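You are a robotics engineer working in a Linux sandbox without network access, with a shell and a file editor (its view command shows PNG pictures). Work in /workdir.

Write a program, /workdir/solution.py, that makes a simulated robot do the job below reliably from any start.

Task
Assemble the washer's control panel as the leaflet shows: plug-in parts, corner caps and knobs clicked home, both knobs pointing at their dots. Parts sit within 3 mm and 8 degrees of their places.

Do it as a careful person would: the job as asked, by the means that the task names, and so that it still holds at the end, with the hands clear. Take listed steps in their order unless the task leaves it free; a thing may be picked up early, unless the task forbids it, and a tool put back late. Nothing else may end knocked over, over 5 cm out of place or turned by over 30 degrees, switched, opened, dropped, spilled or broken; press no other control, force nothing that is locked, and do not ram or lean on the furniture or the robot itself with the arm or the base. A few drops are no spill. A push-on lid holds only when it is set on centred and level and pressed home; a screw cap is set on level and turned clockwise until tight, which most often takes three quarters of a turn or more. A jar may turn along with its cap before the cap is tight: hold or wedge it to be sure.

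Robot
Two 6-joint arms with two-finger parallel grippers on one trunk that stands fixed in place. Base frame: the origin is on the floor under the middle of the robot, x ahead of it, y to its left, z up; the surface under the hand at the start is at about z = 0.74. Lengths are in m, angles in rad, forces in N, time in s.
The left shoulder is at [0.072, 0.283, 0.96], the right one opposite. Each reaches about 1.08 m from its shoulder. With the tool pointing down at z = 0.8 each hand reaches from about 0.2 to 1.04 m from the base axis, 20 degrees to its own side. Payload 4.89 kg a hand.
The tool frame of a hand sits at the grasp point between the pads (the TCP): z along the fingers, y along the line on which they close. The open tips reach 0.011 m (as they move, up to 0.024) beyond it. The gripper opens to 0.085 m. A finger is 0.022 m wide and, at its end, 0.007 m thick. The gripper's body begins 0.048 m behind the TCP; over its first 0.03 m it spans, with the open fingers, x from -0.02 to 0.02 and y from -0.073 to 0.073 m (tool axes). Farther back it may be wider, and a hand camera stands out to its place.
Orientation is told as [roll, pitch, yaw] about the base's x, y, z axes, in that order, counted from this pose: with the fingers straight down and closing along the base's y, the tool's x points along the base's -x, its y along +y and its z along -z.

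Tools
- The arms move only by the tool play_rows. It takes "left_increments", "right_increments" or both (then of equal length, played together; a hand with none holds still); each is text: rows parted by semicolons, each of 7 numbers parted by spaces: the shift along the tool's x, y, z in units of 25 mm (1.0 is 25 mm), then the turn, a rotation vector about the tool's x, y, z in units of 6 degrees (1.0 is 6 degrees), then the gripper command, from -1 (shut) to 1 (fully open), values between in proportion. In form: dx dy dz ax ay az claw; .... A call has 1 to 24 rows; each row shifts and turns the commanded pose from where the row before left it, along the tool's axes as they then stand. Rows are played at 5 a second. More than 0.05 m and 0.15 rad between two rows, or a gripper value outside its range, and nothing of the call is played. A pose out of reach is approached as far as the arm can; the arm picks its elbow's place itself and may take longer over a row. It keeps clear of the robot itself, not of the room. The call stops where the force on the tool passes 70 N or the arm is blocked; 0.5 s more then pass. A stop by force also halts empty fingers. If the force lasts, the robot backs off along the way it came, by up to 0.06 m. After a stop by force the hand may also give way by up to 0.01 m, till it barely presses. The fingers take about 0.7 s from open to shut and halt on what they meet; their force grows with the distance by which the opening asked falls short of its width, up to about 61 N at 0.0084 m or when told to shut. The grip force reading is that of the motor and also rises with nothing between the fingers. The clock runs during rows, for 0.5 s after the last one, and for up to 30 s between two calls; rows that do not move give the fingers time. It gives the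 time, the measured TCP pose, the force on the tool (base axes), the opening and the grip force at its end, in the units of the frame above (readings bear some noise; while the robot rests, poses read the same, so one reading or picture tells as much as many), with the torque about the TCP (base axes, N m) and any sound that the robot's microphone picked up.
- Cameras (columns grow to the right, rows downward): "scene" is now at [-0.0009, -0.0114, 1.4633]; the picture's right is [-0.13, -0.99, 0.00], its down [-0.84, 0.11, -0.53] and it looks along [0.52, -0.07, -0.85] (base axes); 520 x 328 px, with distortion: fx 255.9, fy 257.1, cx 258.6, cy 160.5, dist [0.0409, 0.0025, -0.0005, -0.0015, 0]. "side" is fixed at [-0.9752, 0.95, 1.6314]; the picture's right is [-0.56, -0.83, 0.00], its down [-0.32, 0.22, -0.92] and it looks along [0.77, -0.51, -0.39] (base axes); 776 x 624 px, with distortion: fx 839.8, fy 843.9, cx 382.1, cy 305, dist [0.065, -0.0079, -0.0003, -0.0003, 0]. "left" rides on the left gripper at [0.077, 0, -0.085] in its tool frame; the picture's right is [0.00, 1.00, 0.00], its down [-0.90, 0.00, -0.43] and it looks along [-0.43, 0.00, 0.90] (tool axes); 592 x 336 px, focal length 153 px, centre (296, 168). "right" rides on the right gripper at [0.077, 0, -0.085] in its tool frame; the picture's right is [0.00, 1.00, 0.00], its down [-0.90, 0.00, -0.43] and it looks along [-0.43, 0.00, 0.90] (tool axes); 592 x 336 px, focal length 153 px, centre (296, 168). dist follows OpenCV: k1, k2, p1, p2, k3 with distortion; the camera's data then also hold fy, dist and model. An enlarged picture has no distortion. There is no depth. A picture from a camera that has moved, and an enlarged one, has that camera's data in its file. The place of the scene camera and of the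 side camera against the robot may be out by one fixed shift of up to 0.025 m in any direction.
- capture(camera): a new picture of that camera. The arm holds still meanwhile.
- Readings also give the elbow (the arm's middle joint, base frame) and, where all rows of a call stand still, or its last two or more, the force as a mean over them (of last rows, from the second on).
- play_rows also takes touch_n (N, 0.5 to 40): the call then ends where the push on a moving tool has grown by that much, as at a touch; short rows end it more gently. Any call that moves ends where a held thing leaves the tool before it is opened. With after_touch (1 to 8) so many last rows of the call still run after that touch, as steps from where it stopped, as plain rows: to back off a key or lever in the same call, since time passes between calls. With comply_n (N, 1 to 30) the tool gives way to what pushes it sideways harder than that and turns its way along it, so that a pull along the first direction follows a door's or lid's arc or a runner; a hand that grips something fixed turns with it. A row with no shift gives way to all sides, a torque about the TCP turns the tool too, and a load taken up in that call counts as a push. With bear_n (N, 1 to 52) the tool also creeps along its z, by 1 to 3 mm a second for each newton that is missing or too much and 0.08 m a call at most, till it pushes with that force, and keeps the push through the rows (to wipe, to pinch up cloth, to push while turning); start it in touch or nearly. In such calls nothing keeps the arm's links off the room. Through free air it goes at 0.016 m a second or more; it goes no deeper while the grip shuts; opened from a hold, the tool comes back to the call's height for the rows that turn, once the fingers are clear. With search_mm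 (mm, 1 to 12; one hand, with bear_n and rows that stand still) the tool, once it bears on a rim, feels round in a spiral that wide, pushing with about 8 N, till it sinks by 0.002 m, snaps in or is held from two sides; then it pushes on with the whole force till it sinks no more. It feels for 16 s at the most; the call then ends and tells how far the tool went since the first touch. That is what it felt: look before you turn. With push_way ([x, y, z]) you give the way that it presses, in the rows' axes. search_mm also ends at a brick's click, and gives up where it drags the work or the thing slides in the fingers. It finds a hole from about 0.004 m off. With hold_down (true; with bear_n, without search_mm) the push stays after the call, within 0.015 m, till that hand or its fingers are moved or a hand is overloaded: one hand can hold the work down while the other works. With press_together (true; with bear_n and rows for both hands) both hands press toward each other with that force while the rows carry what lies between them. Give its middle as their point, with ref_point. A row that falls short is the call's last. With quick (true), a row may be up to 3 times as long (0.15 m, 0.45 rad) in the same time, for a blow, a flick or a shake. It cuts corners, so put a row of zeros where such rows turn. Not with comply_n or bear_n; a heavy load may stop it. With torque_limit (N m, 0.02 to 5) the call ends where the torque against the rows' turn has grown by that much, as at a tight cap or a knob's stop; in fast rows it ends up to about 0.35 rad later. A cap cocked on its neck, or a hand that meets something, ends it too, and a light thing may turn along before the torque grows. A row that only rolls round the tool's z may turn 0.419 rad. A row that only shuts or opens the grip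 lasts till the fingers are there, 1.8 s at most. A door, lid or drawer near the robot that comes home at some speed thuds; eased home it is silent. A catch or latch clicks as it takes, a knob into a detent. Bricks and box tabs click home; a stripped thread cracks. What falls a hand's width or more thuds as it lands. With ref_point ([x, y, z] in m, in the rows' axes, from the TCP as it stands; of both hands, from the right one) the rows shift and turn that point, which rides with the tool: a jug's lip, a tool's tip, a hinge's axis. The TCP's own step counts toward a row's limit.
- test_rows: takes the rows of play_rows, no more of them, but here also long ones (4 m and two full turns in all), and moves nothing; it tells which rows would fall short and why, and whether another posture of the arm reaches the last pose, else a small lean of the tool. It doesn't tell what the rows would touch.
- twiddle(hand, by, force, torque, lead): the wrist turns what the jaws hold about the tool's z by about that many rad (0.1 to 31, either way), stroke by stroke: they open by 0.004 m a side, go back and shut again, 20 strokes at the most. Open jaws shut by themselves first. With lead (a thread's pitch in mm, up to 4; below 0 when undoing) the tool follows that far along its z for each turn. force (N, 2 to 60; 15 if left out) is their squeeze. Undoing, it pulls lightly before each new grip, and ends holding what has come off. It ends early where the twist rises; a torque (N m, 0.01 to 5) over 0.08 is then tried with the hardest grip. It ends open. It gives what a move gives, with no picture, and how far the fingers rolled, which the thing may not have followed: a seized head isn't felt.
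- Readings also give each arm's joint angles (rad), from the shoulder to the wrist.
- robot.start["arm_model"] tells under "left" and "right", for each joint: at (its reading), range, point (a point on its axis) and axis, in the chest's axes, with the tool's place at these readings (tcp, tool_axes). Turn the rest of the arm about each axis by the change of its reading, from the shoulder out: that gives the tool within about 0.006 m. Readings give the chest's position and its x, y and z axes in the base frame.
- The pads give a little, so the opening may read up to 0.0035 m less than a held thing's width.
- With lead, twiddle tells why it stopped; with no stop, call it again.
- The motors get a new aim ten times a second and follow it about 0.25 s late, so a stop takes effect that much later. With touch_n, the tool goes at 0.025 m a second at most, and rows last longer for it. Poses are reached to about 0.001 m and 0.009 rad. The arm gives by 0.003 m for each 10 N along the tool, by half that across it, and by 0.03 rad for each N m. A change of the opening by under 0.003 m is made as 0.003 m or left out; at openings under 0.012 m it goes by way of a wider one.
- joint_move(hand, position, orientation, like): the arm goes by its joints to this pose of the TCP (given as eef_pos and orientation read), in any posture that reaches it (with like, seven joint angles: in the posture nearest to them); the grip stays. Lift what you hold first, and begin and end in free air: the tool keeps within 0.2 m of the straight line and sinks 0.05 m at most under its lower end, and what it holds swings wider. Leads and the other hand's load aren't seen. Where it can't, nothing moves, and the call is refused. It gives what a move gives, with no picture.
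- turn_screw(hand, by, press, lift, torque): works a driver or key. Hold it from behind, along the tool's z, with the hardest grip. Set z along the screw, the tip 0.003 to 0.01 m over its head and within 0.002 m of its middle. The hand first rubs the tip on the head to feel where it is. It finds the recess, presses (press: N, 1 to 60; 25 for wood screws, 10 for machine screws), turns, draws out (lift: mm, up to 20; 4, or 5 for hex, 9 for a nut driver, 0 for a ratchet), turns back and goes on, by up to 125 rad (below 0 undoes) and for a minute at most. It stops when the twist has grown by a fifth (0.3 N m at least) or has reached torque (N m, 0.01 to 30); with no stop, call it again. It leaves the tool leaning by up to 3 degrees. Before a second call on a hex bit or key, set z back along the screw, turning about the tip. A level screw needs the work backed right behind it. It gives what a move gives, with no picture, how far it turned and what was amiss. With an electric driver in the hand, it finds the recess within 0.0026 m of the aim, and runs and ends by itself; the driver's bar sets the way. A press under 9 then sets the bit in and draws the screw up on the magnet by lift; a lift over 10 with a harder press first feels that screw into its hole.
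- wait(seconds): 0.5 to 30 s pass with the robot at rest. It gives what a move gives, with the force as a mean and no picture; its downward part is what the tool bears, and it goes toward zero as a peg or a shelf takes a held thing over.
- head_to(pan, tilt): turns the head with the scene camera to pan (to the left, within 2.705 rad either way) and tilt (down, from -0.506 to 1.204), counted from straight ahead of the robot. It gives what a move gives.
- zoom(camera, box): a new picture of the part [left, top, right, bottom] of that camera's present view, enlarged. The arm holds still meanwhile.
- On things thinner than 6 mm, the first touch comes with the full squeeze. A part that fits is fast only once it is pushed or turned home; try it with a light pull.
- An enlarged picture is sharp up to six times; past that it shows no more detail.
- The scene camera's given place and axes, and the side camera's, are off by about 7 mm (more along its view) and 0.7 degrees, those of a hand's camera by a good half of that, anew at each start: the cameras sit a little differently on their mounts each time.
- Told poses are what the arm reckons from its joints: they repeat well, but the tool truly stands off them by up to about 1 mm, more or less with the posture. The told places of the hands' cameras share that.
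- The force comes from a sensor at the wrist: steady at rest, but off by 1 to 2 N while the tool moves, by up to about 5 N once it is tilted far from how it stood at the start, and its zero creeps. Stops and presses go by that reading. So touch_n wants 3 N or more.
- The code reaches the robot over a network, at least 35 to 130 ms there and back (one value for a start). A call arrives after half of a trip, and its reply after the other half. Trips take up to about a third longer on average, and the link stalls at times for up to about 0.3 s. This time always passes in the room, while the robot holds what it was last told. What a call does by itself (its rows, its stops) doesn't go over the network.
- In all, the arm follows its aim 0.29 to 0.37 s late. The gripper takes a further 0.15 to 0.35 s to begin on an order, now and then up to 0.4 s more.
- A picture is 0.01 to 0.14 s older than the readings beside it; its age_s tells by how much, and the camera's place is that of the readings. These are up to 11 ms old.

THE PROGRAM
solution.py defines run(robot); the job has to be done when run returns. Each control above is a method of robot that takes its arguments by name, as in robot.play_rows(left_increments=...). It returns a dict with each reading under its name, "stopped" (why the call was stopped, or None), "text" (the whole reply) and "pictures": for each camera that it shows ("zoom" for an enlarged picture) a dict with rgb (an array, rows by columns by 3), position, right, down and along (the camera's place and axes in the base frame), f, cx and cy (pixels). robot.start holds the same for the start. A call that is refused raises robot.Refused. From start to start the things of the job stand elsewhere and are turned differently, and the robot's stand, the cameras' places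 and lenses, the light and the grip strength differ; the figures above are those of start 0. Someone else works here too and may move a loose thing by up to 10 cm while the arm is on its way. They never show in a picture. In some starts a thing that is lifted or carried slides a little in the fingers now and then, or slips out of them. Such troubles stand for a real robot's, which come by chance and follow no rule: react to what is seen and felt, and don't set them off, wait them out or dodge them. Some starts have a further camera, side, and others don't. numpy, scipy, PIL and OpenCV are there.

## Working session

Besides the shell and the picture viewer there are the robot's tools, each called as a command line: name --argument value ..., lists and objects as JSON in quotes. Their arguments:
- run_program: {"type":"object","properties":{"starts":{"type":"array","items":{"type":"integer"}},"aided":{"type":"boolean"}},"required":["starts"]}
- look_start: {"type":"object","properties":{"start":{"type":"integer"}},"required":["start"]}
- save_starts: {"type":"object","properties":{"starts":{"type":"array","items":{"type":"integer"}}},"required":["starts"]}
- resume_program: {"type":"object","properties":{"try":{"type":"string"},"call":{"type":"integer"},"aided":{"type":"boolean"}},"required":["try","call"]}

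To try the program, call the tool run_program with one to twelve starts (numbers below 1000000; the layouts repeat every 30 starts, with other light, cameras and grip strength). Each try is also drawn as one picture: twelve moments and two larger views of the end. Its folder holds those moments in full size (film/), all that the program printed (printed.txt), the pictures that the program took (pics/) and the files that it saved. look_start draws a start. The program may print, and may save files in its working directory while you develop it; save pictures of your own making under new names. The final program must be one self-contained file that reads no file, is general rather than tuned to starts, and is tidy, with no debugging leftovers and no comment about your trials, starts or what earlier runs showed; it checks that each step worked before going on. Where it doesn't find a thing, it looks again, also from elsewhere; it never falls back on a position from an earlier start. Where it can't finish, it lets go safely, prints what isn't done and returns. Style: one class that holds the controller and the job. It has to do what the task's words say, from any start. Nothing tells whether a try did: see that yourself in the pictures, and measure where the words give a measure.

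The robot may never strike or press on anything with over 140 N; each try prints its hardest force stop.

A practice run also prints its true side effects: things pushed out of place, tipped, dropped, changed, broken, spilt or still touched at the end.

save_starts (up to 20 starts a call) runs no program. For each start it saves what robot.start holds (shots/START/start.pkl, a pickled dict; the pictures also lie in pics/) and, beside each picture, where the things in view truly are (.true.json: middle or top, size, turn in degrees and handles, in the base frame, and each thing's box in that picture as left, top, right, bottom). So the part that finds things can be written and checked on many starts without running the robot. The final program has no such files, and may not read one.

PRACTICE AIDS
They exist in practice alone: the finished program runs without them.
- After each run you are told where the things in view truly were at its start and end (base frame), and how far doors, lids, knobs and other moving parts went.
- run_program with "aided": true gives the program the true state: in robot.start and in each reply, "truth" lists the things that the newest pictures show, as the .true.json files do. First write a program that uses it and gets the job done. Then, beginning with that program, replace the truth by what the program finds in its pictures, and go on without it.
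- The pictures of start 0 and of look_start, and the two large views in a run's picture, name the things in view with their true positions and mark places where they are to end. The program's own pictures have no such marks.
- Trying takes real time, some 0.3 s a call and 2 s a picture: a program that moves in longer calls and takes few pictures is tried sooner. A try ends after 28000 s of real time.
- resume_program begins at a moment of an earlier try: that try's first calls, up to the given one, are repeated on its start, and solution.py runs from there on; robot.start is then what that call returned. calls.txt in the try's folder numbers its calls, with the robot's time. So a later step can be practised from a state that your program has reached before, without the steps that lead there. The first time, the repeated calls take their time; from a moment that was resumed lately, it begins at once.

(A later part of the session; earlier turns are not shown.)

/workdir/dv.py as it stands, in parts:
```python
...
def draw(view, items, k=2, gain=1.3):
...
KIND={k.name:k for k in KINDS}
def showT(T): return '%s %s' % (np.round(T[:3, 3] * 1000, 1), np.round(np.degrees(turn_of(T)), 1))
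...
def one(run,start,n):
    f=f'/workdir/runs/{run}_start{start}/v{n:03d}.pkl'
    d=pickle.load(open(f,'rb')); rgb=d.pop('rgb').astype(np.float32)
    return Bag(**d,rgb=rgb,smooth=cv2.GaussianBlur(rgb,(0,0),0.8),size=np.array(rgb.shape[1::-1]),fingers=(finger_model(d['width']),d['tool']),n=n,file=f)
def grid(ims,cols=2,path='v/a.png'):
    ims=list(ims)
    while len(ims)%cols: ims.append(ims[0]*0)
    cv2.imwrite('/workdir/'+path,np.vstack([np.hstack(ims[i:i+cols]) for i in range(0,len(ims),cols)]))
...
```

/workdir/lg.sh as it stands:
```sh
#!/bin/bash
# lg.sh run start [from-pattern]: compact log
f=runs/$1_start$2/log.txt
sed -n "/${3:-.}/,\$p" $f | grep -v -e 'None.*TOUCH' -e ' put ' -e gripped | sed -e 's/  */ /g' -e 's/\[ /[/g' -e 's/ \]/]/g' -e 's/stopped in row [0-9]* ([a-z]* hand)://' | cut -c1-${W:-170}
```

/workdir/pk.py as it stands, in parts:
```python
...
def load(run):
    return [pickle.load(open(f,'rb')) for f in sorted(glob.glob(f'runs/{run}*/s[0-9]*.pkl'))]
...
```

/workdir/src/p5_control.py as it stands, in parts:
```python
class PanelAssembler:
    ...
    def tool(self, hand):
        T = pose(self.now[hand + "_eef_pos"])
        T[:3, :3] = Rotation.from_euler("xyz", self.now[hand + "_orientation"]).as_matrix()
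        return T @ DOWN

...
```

run_program --starts '[38,39,40,41,42,43,44,45,46,47,48,49]'

```text
start 38: the program ran to its end; ended at 1129 s after 723 calls; force stops 0; side effects: none; picture: runs/020_start38/film.png
truly, at the start (base frame, m): control board middle [0.542, -0.112, 0.768], turned -87.0 degrees; power button middle [0.376, -0.383, 0.756], turned -169.0 degrees; programme button middle [0.653, -0.228, 0.756], turned -110.0 degrees; programme button middle [0.566, -0.479, 0.756], turned 177.0 degrees; programme button middle [0.641, -0.181, 0.756], turned 81.0 degrees; programme button middle [0.612, -0.3, 0.756], turned -44.0 degrees; start button middle [0.63, -0.467, 0.756], turned 15.0 degrees; panel fascia middle [0.377, -0.118, 0.75], turned 97.0 degrees; motor relay middle [0.616, 0.117, 0.748], turned -35.0 degrees; pump relay middle [0.625, 0.17, 0.748], turned 34.0 degrees; valve relay middle [0.395, 0.154, 0.748], turned 149.0 degrees; fuse carrier middle [0.653, -0.065, 0.745], turned -42.0 degrees; display module middle [0.426, 0.217, 0.752], turned -78.0 degrees; round buzzer middle [0.655, -0.131, 0.749], turned -12.0 degrees; corner cap middle [0.439, 0.102, 0.748], turned 43.0 degrees; corner cap middle [0.552, 0.129, 0.748], turned -158.0 degrees
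truly, at the end (base frame, m): control board middle [0.543, -0.112, 0.768], turned -87.0 degrees; power button middle [0.508, -0.023, 0.774], turned -106.0 degrees; programme button middle [0.514, -0.131, 0.774], turned -46.0 degrees; programme button middle [0.51, -0.059, 0.774], turned -90.0 degrees; programme button middle [0.516, -0.167, 0.774], turned 83.0 degrees; programme button middle [0.512, -0.095, 0.774], turned 49.0 degrees; start button middle [0.518, -0.204, 0.774], turned 77.0 degrees; panel fascia middle [0.543, -0.112, 0.79], turned -87.0 degrees; motor relay middle [0.564, -0.049, 0.764], turned -87.0 degrees; pump relay middle [0.57, -0.173, 0.763], turned -87.0 degrees; fuse carrier middle [0.543, -0.192, 0.763], turned -87.0 degrees; display module middle [0.571, -0.111, 0.768], turned 93.0 degrees; round buzzer middle [0.543, -0.234, 0.762], turned -9.0 degrees; corner cap middle [0.498, 0.022, 0.792], turned 46.0 degrees; corner cap middle [0.574, 0.026, 0.792], turned -155.0 degrees; corner cap middle [0.512, -0.25, 0.792], turned 49.0 degrees
The panel is assembled.

start 39: the program ran to its end; ended at 1089 s after 725 calls; force stops 0; side effects: none; picture: runs/020_start39/film.png
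truly, at the start (base frame, m): control board middle [0.563, -0.03, 0.768], turned -81.0 degrees; power button middle [0.335, -0.205, 0.756], turned -26.0 degrees; programme button middle [0.533, -0.304, 0.756], turned 126.0 degrees; programme button middle [0.625, -0.271, 0.756], turned -86.0 degrees; programme button middle [0.679, -0.387, 0.756], turned -15.0 degrees; programme button middle [0.297, -0.248, 0.756], turned -76.0 degrees; start button middle [0.384, -0.335, 0.756], turned 127.0 degrees; panel fascia middle [0.346, 0.005, 0.75], turned -91.0 degrees; motor relay middle [0.484, 0.266, 0.748], turned -94.0 degrees; pump relay middle [0.555, 0.178, 0.748], turned 174.0 degrees; valve relay middle [0.353, 0.204, 0.748], turned -49.0 degrees; fuse carrier middle [0.793, 0.314, 0.745], turned -7.0 degrees; display module middle [0.669, 0.288, 0.752], turned 127.0 degrees; round buzzer middle [0.342, 0.313, 0.749], turned -70.0 degrees; corner cap middle [0.6, 0.205, 0.748], turned 14.0 degrees; corner cap middle [0.552, 0.295, 0.748], turned -77.0 degrees
truly, at the end (base frame, m): control board middle [0.562, -0.029, 0.768], turned -81.0 degrees; power button middle [0.519, 0.055, 0.774], turned -16.0 degrees; programme button middle [0.541, -0.087, 0.774], turned 135.0 degrees; programme button middle [0.536, -0.051, 0.774], turned -17.0 degrees; programme button middle [0.53, -0.016, 0.774], turned 54.0 degrees; programme button middle [0.525, 0.02, 0.774], turned -6.0 degrees; start button middle [0.547, -0.123, 0.774], turned 166.0 degrees; panel fascia middle [0.562, -0.029, 0.79], turned -81.0 degrees; motor relay middle [0.577, 0.036, 0.763], turned -82.0 degrees; pump relay middle [0.596, -0.087, 0.763], turned 99.0 degrees; valve relay middle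 [0.538, 0.09, 0.763], turned -81.0 degrees; fuse carrier middle [0.571, -0.109, 0.763], turned -81.0 degrees; display module middle [0.59, -0.025, 0.767], turned 99.0 degrees; round buzzer middle [0.575, -0.151, 0.762], turned -61.0 degrees; corner cap middle [0.504, 0.099, 0.792], turned -6.0 degrees; corner cap middle [0.579, 0.111, 0.792], turned -99.0 degrees
The panel is assembled.

start 40: the program ran to its end; ended at 1162 s after 766 calls; force stops 0; side effects: none; picture: runs/020_start40/film.png
truly, at the start (base frame, m): control board middle [0.446, -0.062, 0.768], turned -90.0 degrees; power button middle [0.574, -0.25, 0.756], turned 90.0 degrees; programme button middle [0.475, -0.322, 0.756], turned -17.0 degrees; programme button middle [0.57, -0.376, 0.756], turned -97.0 degrees; programme button middle [0.488, -0.507, 0.756], turned -26.0 degrees; programme button middle [0.402, -0.48, 0.756], turned -10.0 degrees; start button middle [0.557, -0.313, 0.756], turned -25.0 degrees; panel fascia middle [0.294, -0.054, 0.75], turned -87.0 degrees; motor relay middle [0.35, 0.221, 0.748], turned 145.0 degrees; pump relay middle [0.568, -0.059, 0.748], turned -110.0 degrees; valve relay middle [0.544, 0.221, 0.748], turned 82.0 degrees; fuse carrier middle [0.574, 0.0, 0.745], turned 60.0 degrees; display module middle [0.397, 0.336, 0.752], turned 129.0 degrees; round buzzer middle [0.591, 0.112, 0.749], turned 93.0 degrees; corner cap middle [0.431, 0.191, 0.748], turned 56.0 degrees; corner cap middle [0.355, 0.264, 0.748], turned 115.0 degrees
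truly, at the end (base frame, m): control board middle [0.447, -0.062, 0.768], turned -89.0 degrees; power button middle [0.416, 0.028, 0.774], turned 119.0 degrees; programme button middle [0.416, -0.009, 0.774], turned 44.0 degrees; programme button middle [0.417, -0.08, 0.774], turned -37.0 degrees; programme button middle [0.418, -0.116, 0.774], turned 5.0 degrees; programme button middle [0.417, -0.045, 0.774], turned 81.0 degrees; start button middle [0.418, -0.153, 0.774], turned 6.0 degrees; panel fascia middle [0.447, -0.062, 0.79], turned -89.0 degrees; motor relay middle [0.471, 0.0, 0.763], turned 90.0 degrees; pump relay middle [0.472, -0.124, 0.764], turned 90.0 degrees; valve relay middle [0.44, 0.059, 0.763], turned 90.0 degrees; fuse carrier middle [0.444, -0.143, 0.764], turned 90.0 degrees; display module middle [0.475, -0.062, 0.768], turned 91.0 degrees; round buzzer middle [0.442, -0.185, 0.762], turned 123.0 degrees; corner cap middle [0.408, 0.073, 0.792], turned 26.0 degrees; corner cap middle [0.41, -0.199, 0.792], turned 55.0 degrees
fuse: the left arm has no clear way
red button: it is no longer where it was
The panel is assembled.

start 41: the program ran to its end; ended at 1233 s after 796 calls; force stops 0; side effects: none; picture: runs/020_start41/film.png
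truly, at the start (base frame, m): control board middle [0.67, -0.1, 0.768], turned -90.0 degrees; power button middle [0.79, -0.149, 0.756], turned -24.0 degrees; programme button middle [0.625, -0.421, 0.756], turned -168.0 degrees; programme button middle [0.681, -0.293, 0.756], turned -4.0 degrees; programme button middle [0.721, -0.399, 0.756], turned 109.0 degrees; programme button middle [0.735, -0.45, 0.756], turned -53.0 degrees; start button middle [0.581, -0.36, 0.756], turned 153.0 degrees; panel fascia middle [0.505, -0.076, 0.75], turned -97.0 degrees; motor relay middle [0.718, 0.208, 0.748], turned -39.0 degrees; pump relay middle [0.786, 0.236, 0.748], turned 114.0 degrees; valve relay middle [0.574, 0.324, 0.748], turned 30.0 degrees; fuse carrier middle [0.669, 0.291, 0.745], turned -74.0 degrees; display module middle [0.653, 0.372, 0.752], turned -55.0 degrees; round buzzer middle [0.794, 0.005, 0.749], turned 119.0 degrees; corner cap middle [0.724, 0.121, 0.748], turned -75.0 degrees; corner cap middle [0.631, 0.118, 0.748], turned 117.0 degrees
truly, at the end (base frame, m): control board middle [0.67, -0.1, 0.768], turned -90.0 degrees; power button middle [0.641, -0.01, 0.774], turned 7.0 degrees; programme button middle [0.64, -0.046, 0.774], turned -108.0 degrees; programme button middle [0.64, -0.082, 0.774], turned 56.0 degrees; programme button middle [0.641, -0.118, 0.774], turned 169.0 degrees; programme button middle [0.641, -0.154, 0.774], turned -52.0 degrees; start button middle [0.64, -0.19, 0.774], turned -177.0 degrees; panel fascia middle [0.67, -0.1, 0.79], turned -90.0 degrees; motor relay middle [0.694, -0.038, 0.763], turned -90.0 degrees; pump relay middle [0.694, -0.162, 0.763], turned -90.0 degrees; valve relay middle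 [0.664, 0.022, 0.763], turned 90.0 degrees; fuse carrier middle [0.666, -0.18, 0.763], turned -90.0 degrees; display module middle [0.698, -0.1, 0.767], turned 90.0 degrees; round buzzer middle [0.664, -0.222, 0.762], turned -7.0 degrees; corner cap middle [0.708, 0.036, 0.792], turned -104.0 degrees; corner cap middle [0.632, -0.236, 0.792], turned 117.0 degrees
blue relay: it is no longer where it was
buzzer: it slipped out of the fingers
display: the left arm did not get there (stopped in row 21 (left hand): the held thing left the tool; the commanded pose is now the measured one)
display: it slipped out of the fingers
The panel is assembled.

start 42: the program ran to its end; ended at 1175 s after 754 calls; force stops 0; side effects: none; picture: runs/020_start42/film.png
truly, at the start (base frame, m): control board middle [0.547, -0.064, 0.768], turned -95.0 degrees; power button middle [0.413, -0.272, 0.756], turned 15.0 degrees; programme button middle [0.607, -0.357, 0.756], turned 15.0 degrees; programme button middle [0.665, -0.313, 0.756], turned -140.0 degrees; programme button middle [0.361, -0.267, 0.756], turned -91.0 degrees; programme button middle [0.406, -0.229, 0.756], turned 23.0 degrees; start button middle [0.41, -0.449, 0.756], turned 47.0 degrees; panel fascia middle [0.4, -0.025, 0.75], turned -85.0 degrees; motor relay middle [0.524, 0.231, 0.748], turned -32.0 degrees; pump relay middle [0.396, 0.177, 0.748], turned 92.0 degrees; valve relay middle [0.558, 0.177, 0.748], turned 18.0 degrees; fuse carrier middle [0.5, 0.159, 0.745], turned 168.0 degrees; display module middle [0.688, 0.089, 0.752], turned -93.0 degrees; round buzzer middle [0.643, -0.035, 0.749], turned 141.0 degrees; corner cap middle [0.443, 0.168, 0.748], turned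 71.0 degrees; corner cap middle [0.42, 0.231, 0.748], turned -83.0 degrees
truly, at the end (base frame, m): control board middle [0.548, -0.063, 0.768], turned -95.0 degrees; power button middle [0.526, 0.029, 0.774], turned 72.0 degrees; programme button middle [0.516, -0.079, 0.774], turned 71.0 degrees; programme button middle [0.523, -0.007, 0.774], turned -84.0 degrees; programme button middle [0.52, -0.043, 0.774], turned -35.0 degrees; programme button middle [0.514, -0.115, 0.774], turned 19.0 degrees; start button middle [0.511, -0.151, 0.774], turned 103.0 degrees; panel fascia middle [0.549, -0.063, 0.79], turned -95.0 degrees; motor relay middle [0.577, -0.004, 0.763], turned -95.0 degrees; pump relay middle [0.567, -0.127, 0.763], turned 85.0 degrees; valve relay middle [0.552, 0.059, 0.763], turned 86.0 degrees; fuse carrier middle [0.538, -0.143, 0.763], turned 85.0 degrees; display module middle [0.576, -0.066, 0.768], turned -95.0 degrees; round buzzer middle [0.532, -0.185, 0.762], turned 167.0 degrees; corner cap middle [0.521, 0.075, 0.792], turned 67.0 degrees; corner cap middle [0.597, 0.069, 0.792], turned -117.0 degrees
yellow relay: it is no longer where it was
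The panel is assembled.

start 43: the program ran to its end; ended at 1107 s after 722 calls; force stops 0; side effects: none; picture: runs/020_start43/film.png
truly, at the start (base frame, m): control board middle [0.463, 0.056, 0.768], turned -89.0 degrees; power button middle [0.655, -0.14, 0.756], turned -6.0 degrees; programme button middle [0.603, -0.236, 0.756], turned 25.0 degrees; programme button middle [0.243, -0.154, 0.756], turned 59.0 degrees; programme button middle [0.473, -0.166, 0.756], turned -121.0 degrees; programme button middle [0.508, -0.284, 0.756], turned -90.0 degrees; start button middle [0.535, -0.404, 0.756], turned 82.0 degrees; panel fascia middle [0.315, 0.061, 0.75], turned -96.0 degrees; motor relay middle [0.61, 0.062, 0.748], turned -112.0 degrees; pump relay middle [0.501, 0.282, 0.748], turned -27.0 degrees; valve relay middle [0.546, 0.123, 0.748], turned 99.0 degrees; fuse carrier middle [0.344, 0.289, 0.745], turned -106.0 degrees; display module middle [0.356, 0.444, 0.752], turned 83.0 degrees; round buzzer middle [0.573, 0.452, 0.749], turned -108.0 degrees; corner cap middle [0.562, 0.173, 0.748], turned -50.0 degrees; corner cap middle [0.256, 0.255, 0.748], turned -84.0 degrees
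truly, at the end (base frame, m): control board middle [0.464, 0.055, 0.768], turned -89.0 degrees; power button middle [0.432, 0.145, 0.774], turned 25.0 degrees; programme button middle [0.434, 0.036, 0.774], turned 86.0 degrees; programme button middle [0.433, 0.109, 0.774], turned 91.0 degrees; programme button middle [0.434, 0.073, 0.774], turned -90.0 degrees; programme button middle [0.435, 0.001, 0.774], turned -89.0 degrees; start button middle [0.436, -0.036, 0.774], turned 112.0 degrees; panel fascia middle [0.464, 0.055, 0.79], turned -89.0 degrees; motor relay middle [0.486, 0.118, 0.763], turned 91.0 degrees; pump relay middle [0.489, -0.006, 0.763], turned 91.0 degrees; valve relay middle [0.455, 0.177, 0.763], turned 91.0 degrees; fuse carrier middle [0.462, -0.025, 0.763], turned -89.0 degrees; display module middle [0.492, 0.056, 0.768], turned 91.0 degrees; round buzzer middle [0.46, -0.067, 0.762], turned -137.0 degrees; corner cap middle [0.499, 0.192, 0.792], turned -48.0 degrees; corner cap middle [0.505, -0.08, 0.792], turned -112.0 degrees
The panel is assembled.

start 44: the program ran to its end; ended at 1389 s after 837 calls; force stops 0; side effects: none; picture: runs/020_start44/film.png
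truly, at the start (base frame, m): control board middle [0.501, 0.092, 0.768], turned -114.0 degrees; power button middle [0.615, -0.244, 0.756], turned -119.0 degrees; programme button middle [0.537, -0.093, 0.756], turned 86.0 degrees; programme button middle [0.382, -0.223, 0.756], turned 143.0 degrees; programme button middle [0.309, -0.269, 0.756], turned 37.0 degrees; programme button middle [0.625, -0.163, 0.756], turned -49.0 degrees; start button middle [0.458, -0.168, 0.756], turned -28.0 degrees; panel fascia middle [0.291, 0.095, 0.75], turned -87.0 degrees; motor relay middle [0.563, 0.362, 0.748], turned -164.0 degrees; pump relay middle [0.602, 0.279, 0.748], turned 106.0 degrees; valve relay middle [0.372, 0.379, 0.748], turned -152.0 degrees; fuse carrier middle [0.326, 0.424, 0.745], turned -150.0 degrees; display module middle [0.433, 0.537, 0.752], turned -34.0 degrees; round buzzer middle [0.447, 0.356, 0.749], turned 56.0 degrees; corner cap middle [0.446, 0.291, 0.748], turned 146.0 degrees; corner cap middle [0.393, 0.328, 0.748], turned -81.0 degrees
truly, at the end (base frame, m): control board middle [0.502, 0.093, 0.768], turned -114.0 degrees; power button middle [0.511, 0.187, 0.774], turned -55.0 degrees; programme button middle [0.482, 0.121, 0.774], turned 91.0 degrees; programme button middle [0.497, 0.154, 0.774], turned 178.0 degrees; programme button middle [0.453, 0.056, 0.774], turned 73.0 degrees; programme button middle [0.467, 0.089, 0.774], turned -13.0 degrees; start button middle [0.438, 0.023, 0.774], turned -53.0 degrees; panel fascia middle [0.502, 0.093, 0.79], turned -114.0 degrees; motor relay middle [0.549, 0.139, 0.763], turned -115.0 degrees; pump relay middle [0.498, 0.026, 0.763], turned 66.0 degrees; valve relay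 middle [0.547, 0.206, 0.763], turned -114.0 degrees; fuse carrier middle [0.465, 0.021, 0.763], turned 66.0 degrees; display module middle [0.528, 0.081, 0.767], turned -114.0 degrees; round buzzer middle [0.446, -0.016, 0.762], turned 32.0 degrees; corner cap middle [0.523, 0.232, 0.792], turned 151.0 degrees; corner cap middle [0.593, 0.201, 0.792], turned -75.0 degrees
orange relay: it slipped out of the fingers
orange relay: it slipped out of the fingers
corner cap: no arm can take it from where it is
The panel is assembled.

start 45: the program ran to its end; ended at 1062 s after 708 calls; force stops 0; side effects: none; picture: runs/020_start45/film.png
truly, at the start (base frame, m): control board middle [0.59, 0.017, 0.768], turned -87.0 degrees; power button middle [0.659, -0.329, 0.756], turned -87.0 degrees; programme button middle [0.698, -0.215, 0.756], turned 61.0 degrees; programme button middle [0.745, -0.349, 0.756], turned 75.0 degrees; programme button middle [0.534, -0.28, 0.756], turned -41.0 degrees; programme button middle [0.708, -0.04, 0.756], turned -153.0 degrees; start button middle [0.357, -0.195, 0.756], turned 126.0 degrees; panel fascia middle [0.41, 0.002, 0.75], turned 88.0 degrees; motor relay middle [0.473, 0.23, 0.748], turned 176.0 degrees; pump relay middle [0.381, 0.32, 0.748], turned -35.0 degrees; valve relay middle [0.372, 0.2, 0.748], turned 53.0 degrees; fuse carrier middle [0.665, 0.231, 0.745], turned -42.0 degrees; display module middle [0.662, 0.307, 0.752], turned 66.0 degrees; round buzzer middle [0.426, 0.336, 0.749], turned -83.0 degrees; corner cap middle [0.587, 0.212, 0.748], turned -173.0 degrees; corner cap middle [0.547, 0.302, 0.748], turned 128.0 degrees
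truly, at the end (base frame, m): control board middle [0.591, 0.016, 0.768], turned -87.0 degrees; power button middle [0.556, 0.105, 0.774], turned -54.0 degrees; programme button middle [0.564, -0.039, 0.774], turned 123.0 degrees; programme button middle [0.56, 0.033, 0.774], turned 137.0 degrees; programme button middle [0.558, 0.069, 0.774], turned 21.0 degrees; programme button middle [0.562, -0.003, 0.774], turned -150.0 degrees; start button middle [0.566, -0.075, 0.774], turned 161.0 degrees; panel fascia middle [0.591, 0.016, 0.79], turned -87.0 degrees; motor relay middle [0.612, 0.08, 0.764], turned -87.0 degrees; pump relay middle [0.618, -0.044, 0.763], turned 93.0 degrees; valve relay middle [0.579, 0.138, 0.763], turned -88.0 degrees; fuse carrier middle [0.591, -0.064, 0.763], turned -87.0 degrees; display module middle [0.619, 0.018, 0.768], turned 93.0 degrees; round buzzer middle [0.591, -0.106, 0.762], turned -80.0 degrees; corner cap middle [0.636, -0.118, 0.792], turned -139.0 degrees; corner cap middle [0.622, 0.154, 0.792], turned 101.0 degrees
green button: it is no longer where it was
The panel is assembled.

start 46: the program ran to its end; ended at 1058 s after 720 calls; force stops 0; side effects: none; picture: runs/020_start46/film.png
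truly, at the start (base frame, m): control board middle [0.505, 0.07, 0.768], turned -91.0 degrees; power button middle [0.604, 0.011, 0.756], turned -97.0 degrees; programme button middle [0.417, -0.205, 0.756], turned 102.0 degrees; programme button middle [0.283, -0.111, 0.756], turned 51.0 degrees; programme button middle [0.604, -0.07, 0.756], turned 41.0 degrees; programme button middle [0.374, -0.204, 0.756], turned -102.0 degrees; start button middle [0.547, -0.312, 0.756], turned -55.0 degrees; panel fascia middle [0.362, 0.144, 0.75], turned -83.0 degrees; motor relay middle [0.6, 0.125, 0.748], turned -74.0 degrees; pump relay middle [0.591, 0.167, 0.748], turned 16.0 degrees; valve relay middle [0.572, 0.442, 0.748], turned 58.0 degrees; fuse carrier middle [0.247, 0.264, 0.745], turned 103.0 degrees; display module middle [0.731, 0.418, 0.752], turned -131.0 degrees; round buzzer middle [0.314, 0.449, 0.749], turned -73.0 degrees; corner cap middle [0.538, 0.308, 0.748], turned 116.0 degrees; corner cap middle [0.415, 0.346, 0.748], turned -149.0 degrees
truly, at the end (base frame, m): control board middle [0.505, 0.069, 0.768], turned -91.0 degrees; power button middle [0.477, 0.16, 0.774], turned -99.0 degrees; programme button middle [0.476, 0.124, 0.774], turned 161.0 degrees; programme button middle [0.475, 0.051, 0.774], turned 80.0 degrees; programme button middle [0.474, 0.015, 0.774], turned 41.0 degrees; programme button middle [0.475, 0.088, 0.774], turned -44.0 degrees; start button middle [0.474, -0.021, 0.774], turned -25.0 degrees; panel fascia middle [0.505, 0.069, 0.79], turned -91.0 degrees; motor relay middle [0.53, 0.131, 0.764], turned -91.0 degrees; pump relay middle [0.528, 0.007, 0.763], turned -91.0 degrees; valve relay middle [0.501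, 0.191, 0.763], turned 89.0 degrees; display module middle [0.533, 0.069, 0.767], turned -91.0 degrees; round buzzer middle [0.497, -0.053, 0.762], turned -164.0 degrees; corner cap middle [0.541, -0.068, 0.792], turned 85.0 degrees; corner cap middle [0.469, 0.206, 0.792], turned -150.0 degrees; corner cap middle [0.465, -0.066, 0.792], turned 124.0 degrees
The panel is assembled.

start 47: the program ran to its end; ended at 1424 s after 921 calls; force stops 0; side effects: none; picture: runs/020_start47/film.png
truly, at the start (base frame, m): control board middle [0.525, 0.02, 0.768], turned -91.0 degrees; power button middle [0.704, -0.204, 0.756], turned 129.0 degrees; programme button middle [0.633, -0.014, 0.756], turned -119.0 degrees; programme button middle [0.589, -0.287, 0.756], turned 5.0 degrees; programme button middle [0.32, -0.287, 0.756], turned -64.0 degrees; programme button middle [0.576, -0.167, 0.756], turned -111.0 degrees; start button middle [0.356, -0.161, 0.756], turned 149.0 degrees; panel fascia middle [0.399, 0.036, 0.75], turned -90.0 degrees; motor relay middle [0.486, 0.432, 0.748], turned 29.0 degrees; pump relay middle [0.295, 0.184, 0.748], turned -154.0 degrees; valve relay middle [0.372, 0.358, 0.748], turned -40.0 degrees; fuse carrier middle [0.599, 0.399, 0.745], turned -74.0 degrees; display module middle [0.473, 0.372, 0.752], turned -108.0 degrees; round buzzer middle [0.547, 0.263, 0.749], turned -94.0 degrees; corner cap middle [0.4, 0.214, 0.748], turned 32.0 degrees; corner cap middle [0.335, 0.274, 0.748], turned 167.0 degrees
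truly, at the end (base frame, m): control board middle [0.525, 0.02, 0.768], turned -91.0 degrees; power button middle [0.496, 0.111, 0.774], turned 159.0 degrees; programme button middle [0.495, 0.038, 0.774], turned -120.0 degrees; programme button middle [0.494, -0.033, 0.774], turned 22.0 degrees; programme button middle [0.494, 0.002, 0.774], turned -5.0 degrees; programme button middle [0.496, 0.074, 0.774], turned -21.0 degrees; start button middle [0.494, -0.07, 0.774], turned 148.0 degrees; panel fascia middle [0.525, 0.02, 0.79], turned -91.0 degrees; motor relay middle [0.549, 0.082, 0.763], turned 89.0 degrees; valve relay middle [0.52, 0.142, 0.763], turned 89.0 degrees; fuse carrier middle [0.519, -0.06, 0.764], turned -90.0 degrees; display module middle [0.552, 0.02, 0.768], turned 89.0 degrees; round buzzer middle [0.517, -0.102, 0.762], turned -96.0 degrees; corner cap middle [0.488, 0.157, 0.792], turned 1.0 degrees; corner cap middle [0.485, -0.115, 0.792], turned 135.0 degrees; corner cap middle [0.564, 0.155, 0.792], turned -154.0 degrees
fuse: it is no longer where it was
fuse: it slipped out of the fingers
The panel is assembled.

start 48: the program ran to its end; ended at 1324 s after 877 calls; force stops 0; side effects: none; picture: runs/020_start48/film.png
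truly, at the start (base frame, m): control board middle [0.535, 0.082, 0.768], turned -88.0 degrees; power button middle [0.655, -0.077, 0.756], turned 61.0 degrees; programme button middle [0.667, 0.005, 0.756], turned 101.0 degrees; programme button middle [0.508, -0.171, 0.756], turned -29.0 degrees; programme button middle [0.54, -0.265, 0.756], turned -179.0 degrees; programme button middle [0.476, -0.322, 0.756], turned -24.0 degrees; start button middle [0.333, -0.228, 0.756], turned -157.0 degrees; panel fascia middle [0.378, 0.028, 0.75], turned -101.0 degrees; motor relay middle [0.647, 0.225, 0.748], turned -114.0 degrees; pump relay middle [0.535, 0.307, 0.748], turned 53.0 degrees; valve relay middle [0.376, 0.356, 0.748], turned 4.0 degrees; fuse carrier middle [0.604, 0.304, 0.745], turned -109.0 degrees; display module middle [0.654, 0.104, 0.752], turned -51.0 degrees; round buzzer middle [0.605, 0.358, 0.749], turned 133.0 degrees; corner cap middle [0.387, 0.234, 0.748], turned -152.0 degrees; corner cap middle [0.545, 0.363, 0.748], turned -97.0 degrees
truly, at the end (base frame, m): control board middle [0.536, 0.083, 0.768], turned -88.0 degrees; power button middle [0.503, 0.173, 0.774], turned 63.0 degrees; programme button middle [0.507, 0.029, 0.774], turned 104.0 degrees; programme button middle [0.507, 0.065, 0.774], turned 33.0 degrees; programme button middle [0.505, 0.1, 0.774], turned -117.0 degrees; programme button middle [0.505, 0.137, 0.774], turned 38.0 degrees; start button middle [0.509, -0.008, 0.774], turned -126.0 degrees; panel fascia middle [0.536, 0.084, 0.79], turned -88.0 degrees; motor relay middle [0.558, 0.146, 0.763], turned -88.0 degrees; pump relay middle [0.562, 0.022, 0.763], turned -89.0 degrees; valve relay middle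 [0.527, 0.205, 0.763], turned -88.0 degrees; fuse carrier middle [0.534, 0.003, 0.763], turned -89.0 degrees; display module middle [0.564, 0.084, 0.767], turned -88.0 degrees; round buzzer middle [0.533, -0.039, 0.762], turned 135.0 degrees; corner cap middle [0.494, 0.218, 0.792], turned -150.0 degrees; corner cap middle [0.57, 0.22, 0.792], turned -95.0 degrees
yellow relay: it is no longer where it was
yellow relay: the left arm did not get there (it fell short)
yellow relay: the left arm did not get there (it fell short)
The panel is assembled.

start 49: the program ran to its end; ended at 1202 s after 792 calls; force stops 23, the hardest at 113 N; side effects: none; picture: runs/020_start49/film.png
truly, at the start (base frame, m): control board middle [0.454, 0.009, 0.768], turned -92.0 degrees; power button middle [0.581, 0.062, 0.756], turned -139.0 degrees; programme button middle [0.568, -0.138, 0.756], turned 155.0 degrees; programme button middle [0.36, -0.379, 0.756], turned -106.0 degrees; programme button middle [0.466, -0.229, 0.756], turned -26.0 degrees; programme button middle [0.283, -0.219, 0.756], turned 84.0 degrees; start button middle [0.518, -0.277, 0.756], turned -10.0 degrees; panel fascia middle [0.292, -0.003, 0.75], turned -95.0 degrees; motor relay middle [0.542, 0.188, 0.748], turned -4.0 degrees; pump relay middle [0.56, 0.342, 0.748], turned -53.0 degrees; valve relay middle [0.355, 0.42, 0.748], turned -81.0 degrees; fuse carrier middle [0.405, 0.254, 0.745], turned -150.0 degrees; display module middle [0.328, 0.264, 0.752], turned 164.0 degrees; round buzzer middle [0.513, 0.323, 0.749], turned 34.0 degrees; corner cap middle [0.355, 0.19, 0.748], turned 7.0 degrees; corner cap middle [0.527, 0.247, 0.748], turned -90.0 degrees
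truly, at the end (base frame, m): control board middle [0.515, 0.032, 0.768], turned -118.0 degrees; power button middle [0.53, 0.125, 0.774], turned -165.0 degrees; programme button middle [0.497, 0.061, 0.774], turned 157.0 degrees; programme button middle [0.514, 0.093, 0.774], turned -43.0 degrees; programme button middle [0.463, -0.002, 0.774], turned -54.0 degrees; programme button middle [0.48, 0.029, 0.774], turned 87.0 degrees; start button middle [0.447, -0.034, 0.774], turned -8.0 degrees; panel fascia middle [0.516, 0.032, 0.79], turned -118.0 degrees; motor relay middle [0.565, 0.075, 0.763], turned -119.0 degrees; pump relay middle [0.507, -0.034, 0.763], turned 62.0 degrees; valve relay middle [0.567, 0.142, 0.763], turned -118.0 degrees; fuse carrier middle [0.474, -0.037, 0.763], turned -117.0 degrees; display module middle [0.54, 0.019, 0.768], turned 62.0 degrees; round buzzer middle [0.453, -0.073, 0.762], turned 6.0 degrees; corner cap middle [0.545, 0.17, 0.792], turned -20.0 degrees; corner cap middle [0.612, 0.134, 0.792], turned -117.0 degrees
mit at 113 N (the readings are from after the stop); the commanded pose is now the measured one)
knob: the left arm did not get there (stopped in row 2 (left hand): the force on the tool passed its limit at 84 N (the readings are from after the stop); the commanded pose is now the measured one)
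knob: the left arm did not get there (stopped in row 5 (left hand): the force on the tool passed its limit at 78 N (the readings are from after the stop); the commanded pose is now the measured one)
knob: the left arm did not get there (stopped in row 2 (left hand): the force on the tool passed its limit at 83 N (the readings are from after the stop); the commanded pose is now the measured one)
knob: the left arm did not get there (stopped in row 5 (left hand): the force on the tool passed its limit at 88 N (the readings are from after the stop); the commanded pose is now the measured one)
knob: the left arm did not get there (stopped in row 5 (left hand): the force on the tool passed its limit at 73 N (the readings are from after the stop); the commanded pose is now the measured one)
knob: the left arm did not get there (stopped in row 5 (left hand): the force on the tool passed its limit at 70 N (the readings are from after the stop); the commanded pose is now the measured one)
knob: the left arm did not get there (stopped in row 5 (left hand): the force on the tool passed its limit at 86 N (the readings are from after the stop); the commanded pose is now the measured one)
knob: the left arm did not get there (stopped in row 5 (left hand): the force on the tool passed its limit at 82 N (the readings are from after the stop); the commanded pose is now the measured one)
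knob: the left arm did not get there (stopped in row 5 (left hand): the force on the tool passed its limit at 73 N (the readings are from after the stop); the commanded pose is now the measured one)
knob: the left arm did not get there (stopped in row 2 (left hand): the force on the tool passed its limit at 86 N (the readings are from after the stop); the commanded pose is now the measured one)
knob: the left arm did not get there (stopped in row 2 (left hand): the force on the tool passed its limit at 87 N (the readings are from after the stop); the commanded pose is now the measured one)
knob: the left arm did not get there (stopped in row 5 (left hand): the force on the tool passed its limit at 85 N (the readings are from after the stop); the commanded pose is now the measured one)
Not done: knob
```

```bash
cd /workdir && ./lg.sh 020 49 "PLAN knob" | head -90
```

```text
1006.6 c674 PLAN knob plumb right [416.2 -234. 740.] [-0. -0. -176.] -> [472.2 -90.2 784.2] [-0. -0. -92.5] score 12.9 w 31.0 +9.0
1011.1 c676 pick 254 0.99 354 [0.2 0.5 0.] [0. 0. 0.2] 0.04
1014.9 c678 down [-0.7 0.3 -0.4] [-0.2 -0.1 -0.3]
1016.6 c680 load 255 [0.82] 431 [-0.1 -0.1 0.] [0.1 -0.2 0.6]
1020.5 c682 load 256 [0.81, 0.79, 0.09] 425 [0. 0. 0.] [-0.1 0. -0.1]
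1020.5 c683 board 257 0.65 295 [0.7 -0.2 0.] [0. 0. -0.1]
1022.1 c685 load 258 [0.84, 0.84, 0.3] 325 [0. 0. -0.] [-0. -0. -0.]
1022.1 c685 board 258 0.92 88 [-0.8 -0.3 0.] [0. 0. 0.1]
1022.1 c685 off [1.2 0.3 17.] [0.1 0. 0.1]
1023.5 c687 load 259 [0.81, 0.8, 0.25] 335 [-0. 0. 0.] [-0. -0. -0.1]
1023.5 c687 board 259 0.88 101 [0.3 -0. 0.] [0. 0. 0.1]
1023.5 c687 off [0.3 0. 17.] [0.1 0. 0.1]
1026.3 c688 push 4 [0.4 0.2 1.8] [0.1 0. 0.1] [0.0, -0.3, 0.4] 0.0308
1027.8 c689 push 12 [0.4 0.3 1.7] [0.1 0. 0.1] [-0.3, -0.1, 1.6] 0.0308
1029.6 c690 ~ snap  TOUCH
1029.6 c690 push 20 [0.9 -0.3 0.6] [-0.1 0. 0.] [-1.1, -0.6, -1.7] 0.0308
1041.3 c698 seen 260 3 [0.1 0.1 0.] [0. 0. -0.2] 0.98 [0.3 -0.2 0.5] [0. 0. -0.2]
1044.6 c701 examine knob 264 [(0.99, [-0.0, 0.0, -1.0]), (0.99, [0.0, -0.0, -1.0]), (0.99, [0.0, -0.0, -1.0]), (0.99, [-0.0, -0.0, -1.0])]
1044.6 c701 mark 264 0.97 0.572
1044.6 c701 PLAN knob plumb right [557.1 -208.5 740.] [0. 0. 74.6] -> [481. 109.2 784.2] [-0. -0. -92.7] score 11.2 w 31.0 +9.0
1051.9 c703 pick 265 0.95 352 [0.4 -0.3 0.] [0. 0. 0.5] 0.04
1056.8 c706 down [0.6 -0.6 0.5] [0. -0.2 -0.]
1058.6 c708 load 266 [0.77] 441 [0.6 -0.1 -0.] [0. -0.2 0.2]
1066.0 c711 load 267 [0.8, 0.8, 0.09] 396 [0. -0. -0.1] [0.1 0. 7.5]
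1066.0 c712 board 268 0.9 321 [0.1 -0.1 0.] [0. 0. -0.]
1067.5 c714 load 269 [0.82, 0.82, 0.29] 301 [0. 0. -0.] [-0. -0. -0.]
1067.5 c714 board 269 0.96 105 [-0.5 0.3 0.] [0. 0. 0.1]
1067.5 c714 off [0.4 0.2 16.6] [0.1 0.2 -0.2]
1070.4 c715 push 4 [0.6 0.1 1.8] [0.2 0.2 -0.2] [0.4, 0.3, 0.7] 0.0304
1072.0 c716 push 12 [0.5 0.1 1.8] [0.2 0.2 -0.2] [0.0, -0.3, 1.8] 0.0304
1074.0 c717 push 20 [0.5 0.3 1.8] [0.2 0.2 -0.2] [-0.2, -0.4, 1.8] 0.0304
1076.3 c718 push 30 [0.4 0.2 1.7] [0.2 0.2 -0.2] [0.0, 0.2, 2.0] 0.0304
1078.6 c719 ~ snap  TOUCH
1078.6 c719 push 40 [-0.4 0.3 -5.7] [0.2 0.6 -0.1] [-1.1, 3.0, 2.1] 0.03
1090.3 c727 seen 270 3 [0.3 -0.2 0.] [0. 0. 0.] 0.97 [0.3 -0. 0.4] [0. 0. -6.4]
1090.3 c727 TROUBLE knob it does not sit right
1103.2 c738 newcomer 0.53
1125.2 c747 inspect knob 278 3 0.96 [481. 109.3 784.6] [0.1 -0.2 -99.6] [479. 105. 803.]
1125.2 c747 PLAN knob odd left [481. 109.3 784.6] [0.1 -0.2 -99.6] -> [581. 109.3 740.] [0. -0. -129.6] score 33.5 w 31.0 +7.4
1135.6 c749 pick 281 1.0 337 [0.2 -0.1 0.] [0. 0. 0.1] 0.0384
1139.4 c751 down [0.1 0.2 -1.] [0. -0. -0.2]
1144.5 c754 ~ pop  the force on the tool passed its limit at 70 N (the readings are from after the stop); the commanded pose is now the measured one
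1144.5 c754 TROUBLE knob the left arm did not get there ( the force on the tool passed its limit at 70 N (the readings are from after the stop); the commanded pose is now
1148.3 c757 ~ None  the force on the tool passed its limit at 86 N (the readings are from after the stop); the commanded pose is now the measured one
1148.3 c757 TROUBLE knob the left arm did not get there ( the force on the tool passed its limit at 86 N (the readings are from after the stop); the commanded pose is now
1150.0 c758 ~ None  the force on the tool passed its limit at 70 N (the readings are from after the stop); the commanded pose is now the measured one
1150.0 c758 TROUBLE knob the left arm did not get there ( the force on the tool passed its limit at 70 N (the readings are from after the stop); the commanded pose is now
1151.7 c759 ~ None  the force on the tool passed its limit at 111 N (the readings are from after the stop); the commanded pose is now the measured one
1151.7 c759 TROUBLE knob the left arm did not get there ( the force on the tool passed its limit at 111 N (the readings are from after the stop); the commanded pose is no
1153.3 c760 ~ None  the force on the tool passed its limit at 78 N (the readings are from after the stop); the commanded pose is now the measured one
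1153.3 c760 TROUBLE knob the left arm did not get there ( the force on the tool passed its limit at 78 N (the readings are from after the stop); the commanded pose is now
1155.0 c761 ~ None  the force on the tool passed its limit at 86 N (the readings are from after the stop); the commanded pose is now the measured one
1155.0 c761 TROUBLE knob the left arm did not get there ( the force on the tool passed its limit at 86 N (the readings are from after the stop); the commanded pose is now
1156.7 c762 ~ None  the force on the tool passed its limit at 73 N (the readings are from after the stop); the commanded pose is now the measured one
1156.7 c762 TROUBLE knob the left arm did not get there ( the force on the tool passed its limit at 73 N (the readings are from after the stop); the commanded pose is now
1158.3 c763 ~ None  the force on the tool passed its limit at 83 N (the readings are from after the stop); the commanded pose is now the measured one
1158.3 c763 TROUBLE knob the left arm did not get there ( the force on the tool passed its limit at 83 N (the readings are from after the stop); the commanded pose is now
1162.2 c766 ~ None  the force on the tool passed its limit at 84 N (the readings are from after the stop); the commanded pose is now the measured one
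1162.2 c766 TROUBLE knob the left arm did not get there ( the force on the tool passed its limit at 84 N (the readings are from after the stop); the commanded pose is now
1163.8 c767 ~ None  the force on the tool passed its limit at 72 N (the readings are from after the stop); the commanded pose is now the measured one
1163.8 c767 TROUBLE knob the left arm did not get there ( the force on the tool passed its limit at 72 N (the readings are from after the stop); the commanded pose is now
1165.5 c768 ~ None  the force on the tool passed its limit at 113 N (the readings are from after the stop); the commanded pose is now the measured one
1165.5 c768 TROUBLE knob the left arm did not get there ( the force on the tool passed its limit at 113 N (the readings are from after the stop); the commanded pose is no
1169.4 c771 ~ None  the force on the tool passed its limit at 84 N (the readings are from after the stop); the commanded pose is now the measured one
1169.4 c771 TROUBLE knob the left arm did not get there ( the force on the tool passed its limit at 84 N (the readings are from after the stop); the commanded pose is now
1171.0 c772 ~ None  the force on the tool passed its limit at 78 N (the readings are from after the stop); the commanded pose is now the measured one
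1171.0 c772 TROUBLE knob the left arm did not get there ( the force on the tool passed its limit at 78 N (the readings are from after the stop); the commanded pose is now
1174.9 c775 ~ None  the force on the tool passed its limit at 83 N (the readings are from after the stop); the commanded pose is now the measured one
1174.9 c775 TROUBLE knob the left arm did not get there ( the force on the tool passed its limit at 83 N (the readings are from after the stop); the commanded pose is now
1176.5 c776 ~ None  the force on the tool passed its limit at 88 N (the readings are from after the stop); the commanded pose is now the measured one
1176.5 c776 TROUBLE knob the left arm did not get there ( the force on the tool passed its limit at 88 N (the readings are from after the stop); the commanded pose is now
1178.2 c777 ~ None  the force on the tool passed its limit at 73 N (the readings are from after the stop); the commanded pose is now the measured one
1178.2 c777 TROUBLE knob the left arm did not get there ( the force on the tool passed its limit at 73 N (the readings are from after the stop); the commanded pose is now
1179.9 c778 ~ None  the force on the tool passed its limit at 70 N (the readings are from after the stop); the commanded pose is now the measured one
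1179.9 c778 TROUBLE knob the left arm did not get there ( the force on the tool passed its limit at 70 N (the readings are from after the stop); the commanded pose is now
1181.6 c779 ~ None  the force on the tool passed its limit at 86 N (the readings are from after the stop); the commanded pose is now the measured one
1181.6 c779 TROUBLE knob the left arm did not get there ( the force on the tool passed its limit at 86 N (the readings are from after the stop); the commanded pose is now
1183.2 c780 ~ None  the force on the tool passed its limit at 82 N (the readings are from after the stop); the commanded pose is now the measured one
1183.2 c780 TROUBLE knob the left arm did not get there ( the force on the tool passed its limit at 82 N (the readings are from after the stop); the commanded pose is now
1184.9 c781 ~ None  the force on the tool passed its limit at 73 N (the readings are from after the stop); the commanded pose is now the measured one
1184.9 c781 TROUBLE knob the left arm did not get there ( the force on the tool passed its limit at 73 N (the readings are from after the stop); the commanded pose is now
1188.8 c784 ~ None  the force on the tool passed its limit at 86 N (the readings are from after the stop); the commanded pose is now the measured one
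1188.8 c784 TROUBLE knob the left arm did not get there ( the force on the tool passed its limit at 86 N (the readings are from after the stop); the commanded pose is now
1192.6 c787 ~ None  the force on the tool passed its limit at 87 N (the readings are from after the stop); the commanded pose is now the measured one
1192.6 c787 TROUBLE knob the left arm did not get there ( the force on the tool passed its limit at 87 N (the readings are from after the stop); the commanded pose is now
1194.2 c788 ~ None  the force on the tool passed its limit at 85 N (the readings are from after the stop); the commanded pose is now the measured one
1194.2 c788 TROUBLE knob the left arm did not get there ( the force on the tool passed its limit at 85 N (the readings are from after the stop); the commanded pose is now
```

View /workdir/runs/020_start49/film.png

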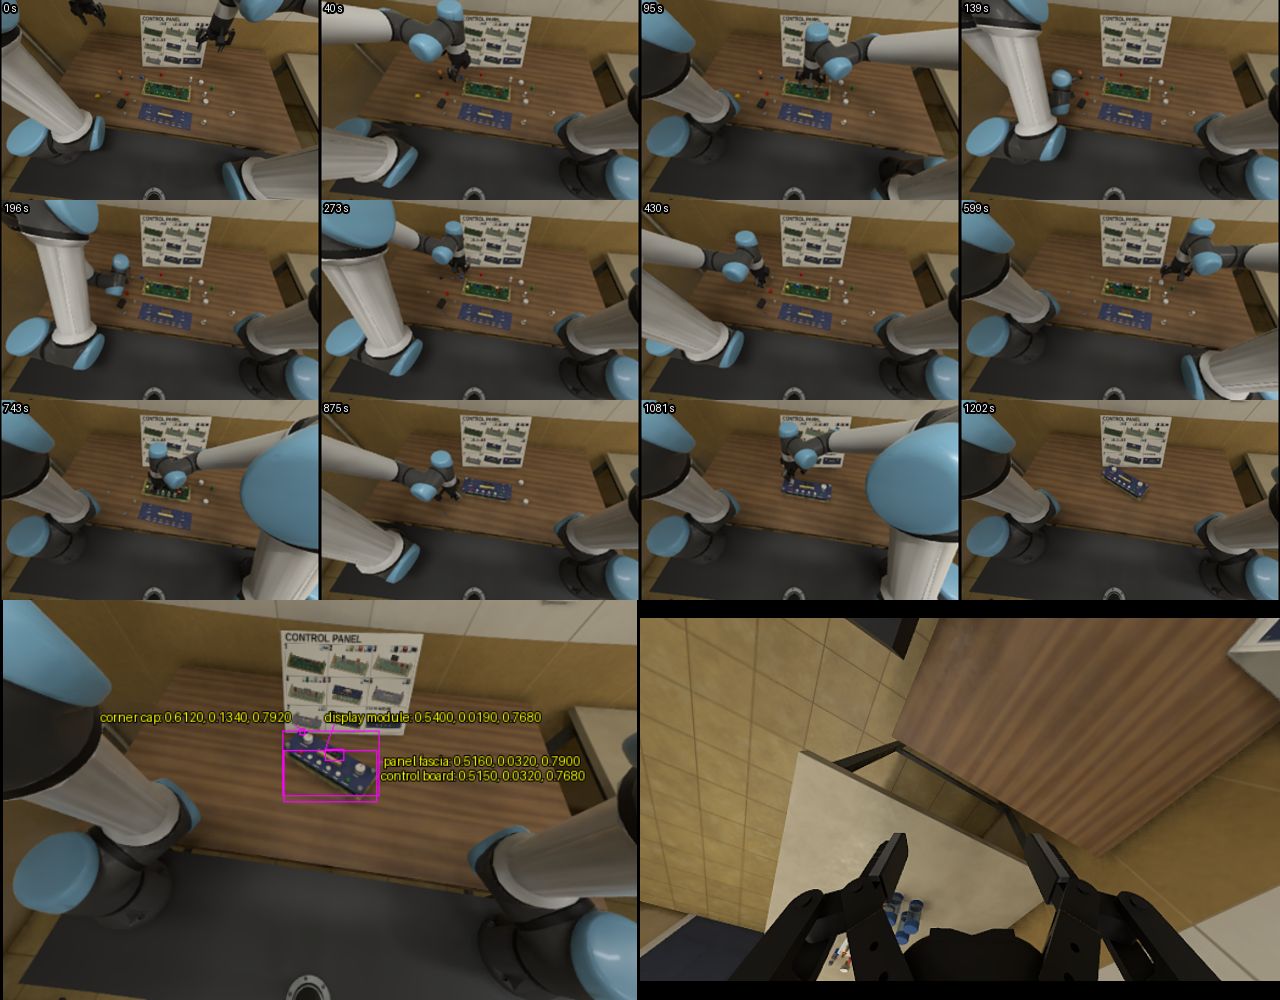

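```bash
cd /workdir && cat > t18.py <<'E'
from dv import *
ims=[]
for n in (265,266,267,269):
    v=one('020',49,n)
    if v.load: T=v.tool@v.load[1]
    else: T=v.state['latest'].start
    ims.append(draw(v,[(KIND['knob'].model,T,[])],k=1,gain=1.0))
    print(n, v.rgb.shape, showT(T))
grid(ims,2)
E
python3 t18.py
```

```text
265 (336, 592, 3) [ 557.1 -208.5  740. ] [ 0.   0.  74.6]
266 (336, 592, 3) [ 557.3 -208.8  740.3] [-0.   0.  75.2]
267 (336, 592, 3) [481.1 109.  820. ] [  0.2   0.1 -92.8]
269 (336, 592, 3) [481.3 109.3 800.8] [  0.2   0.1 -92.9]
```

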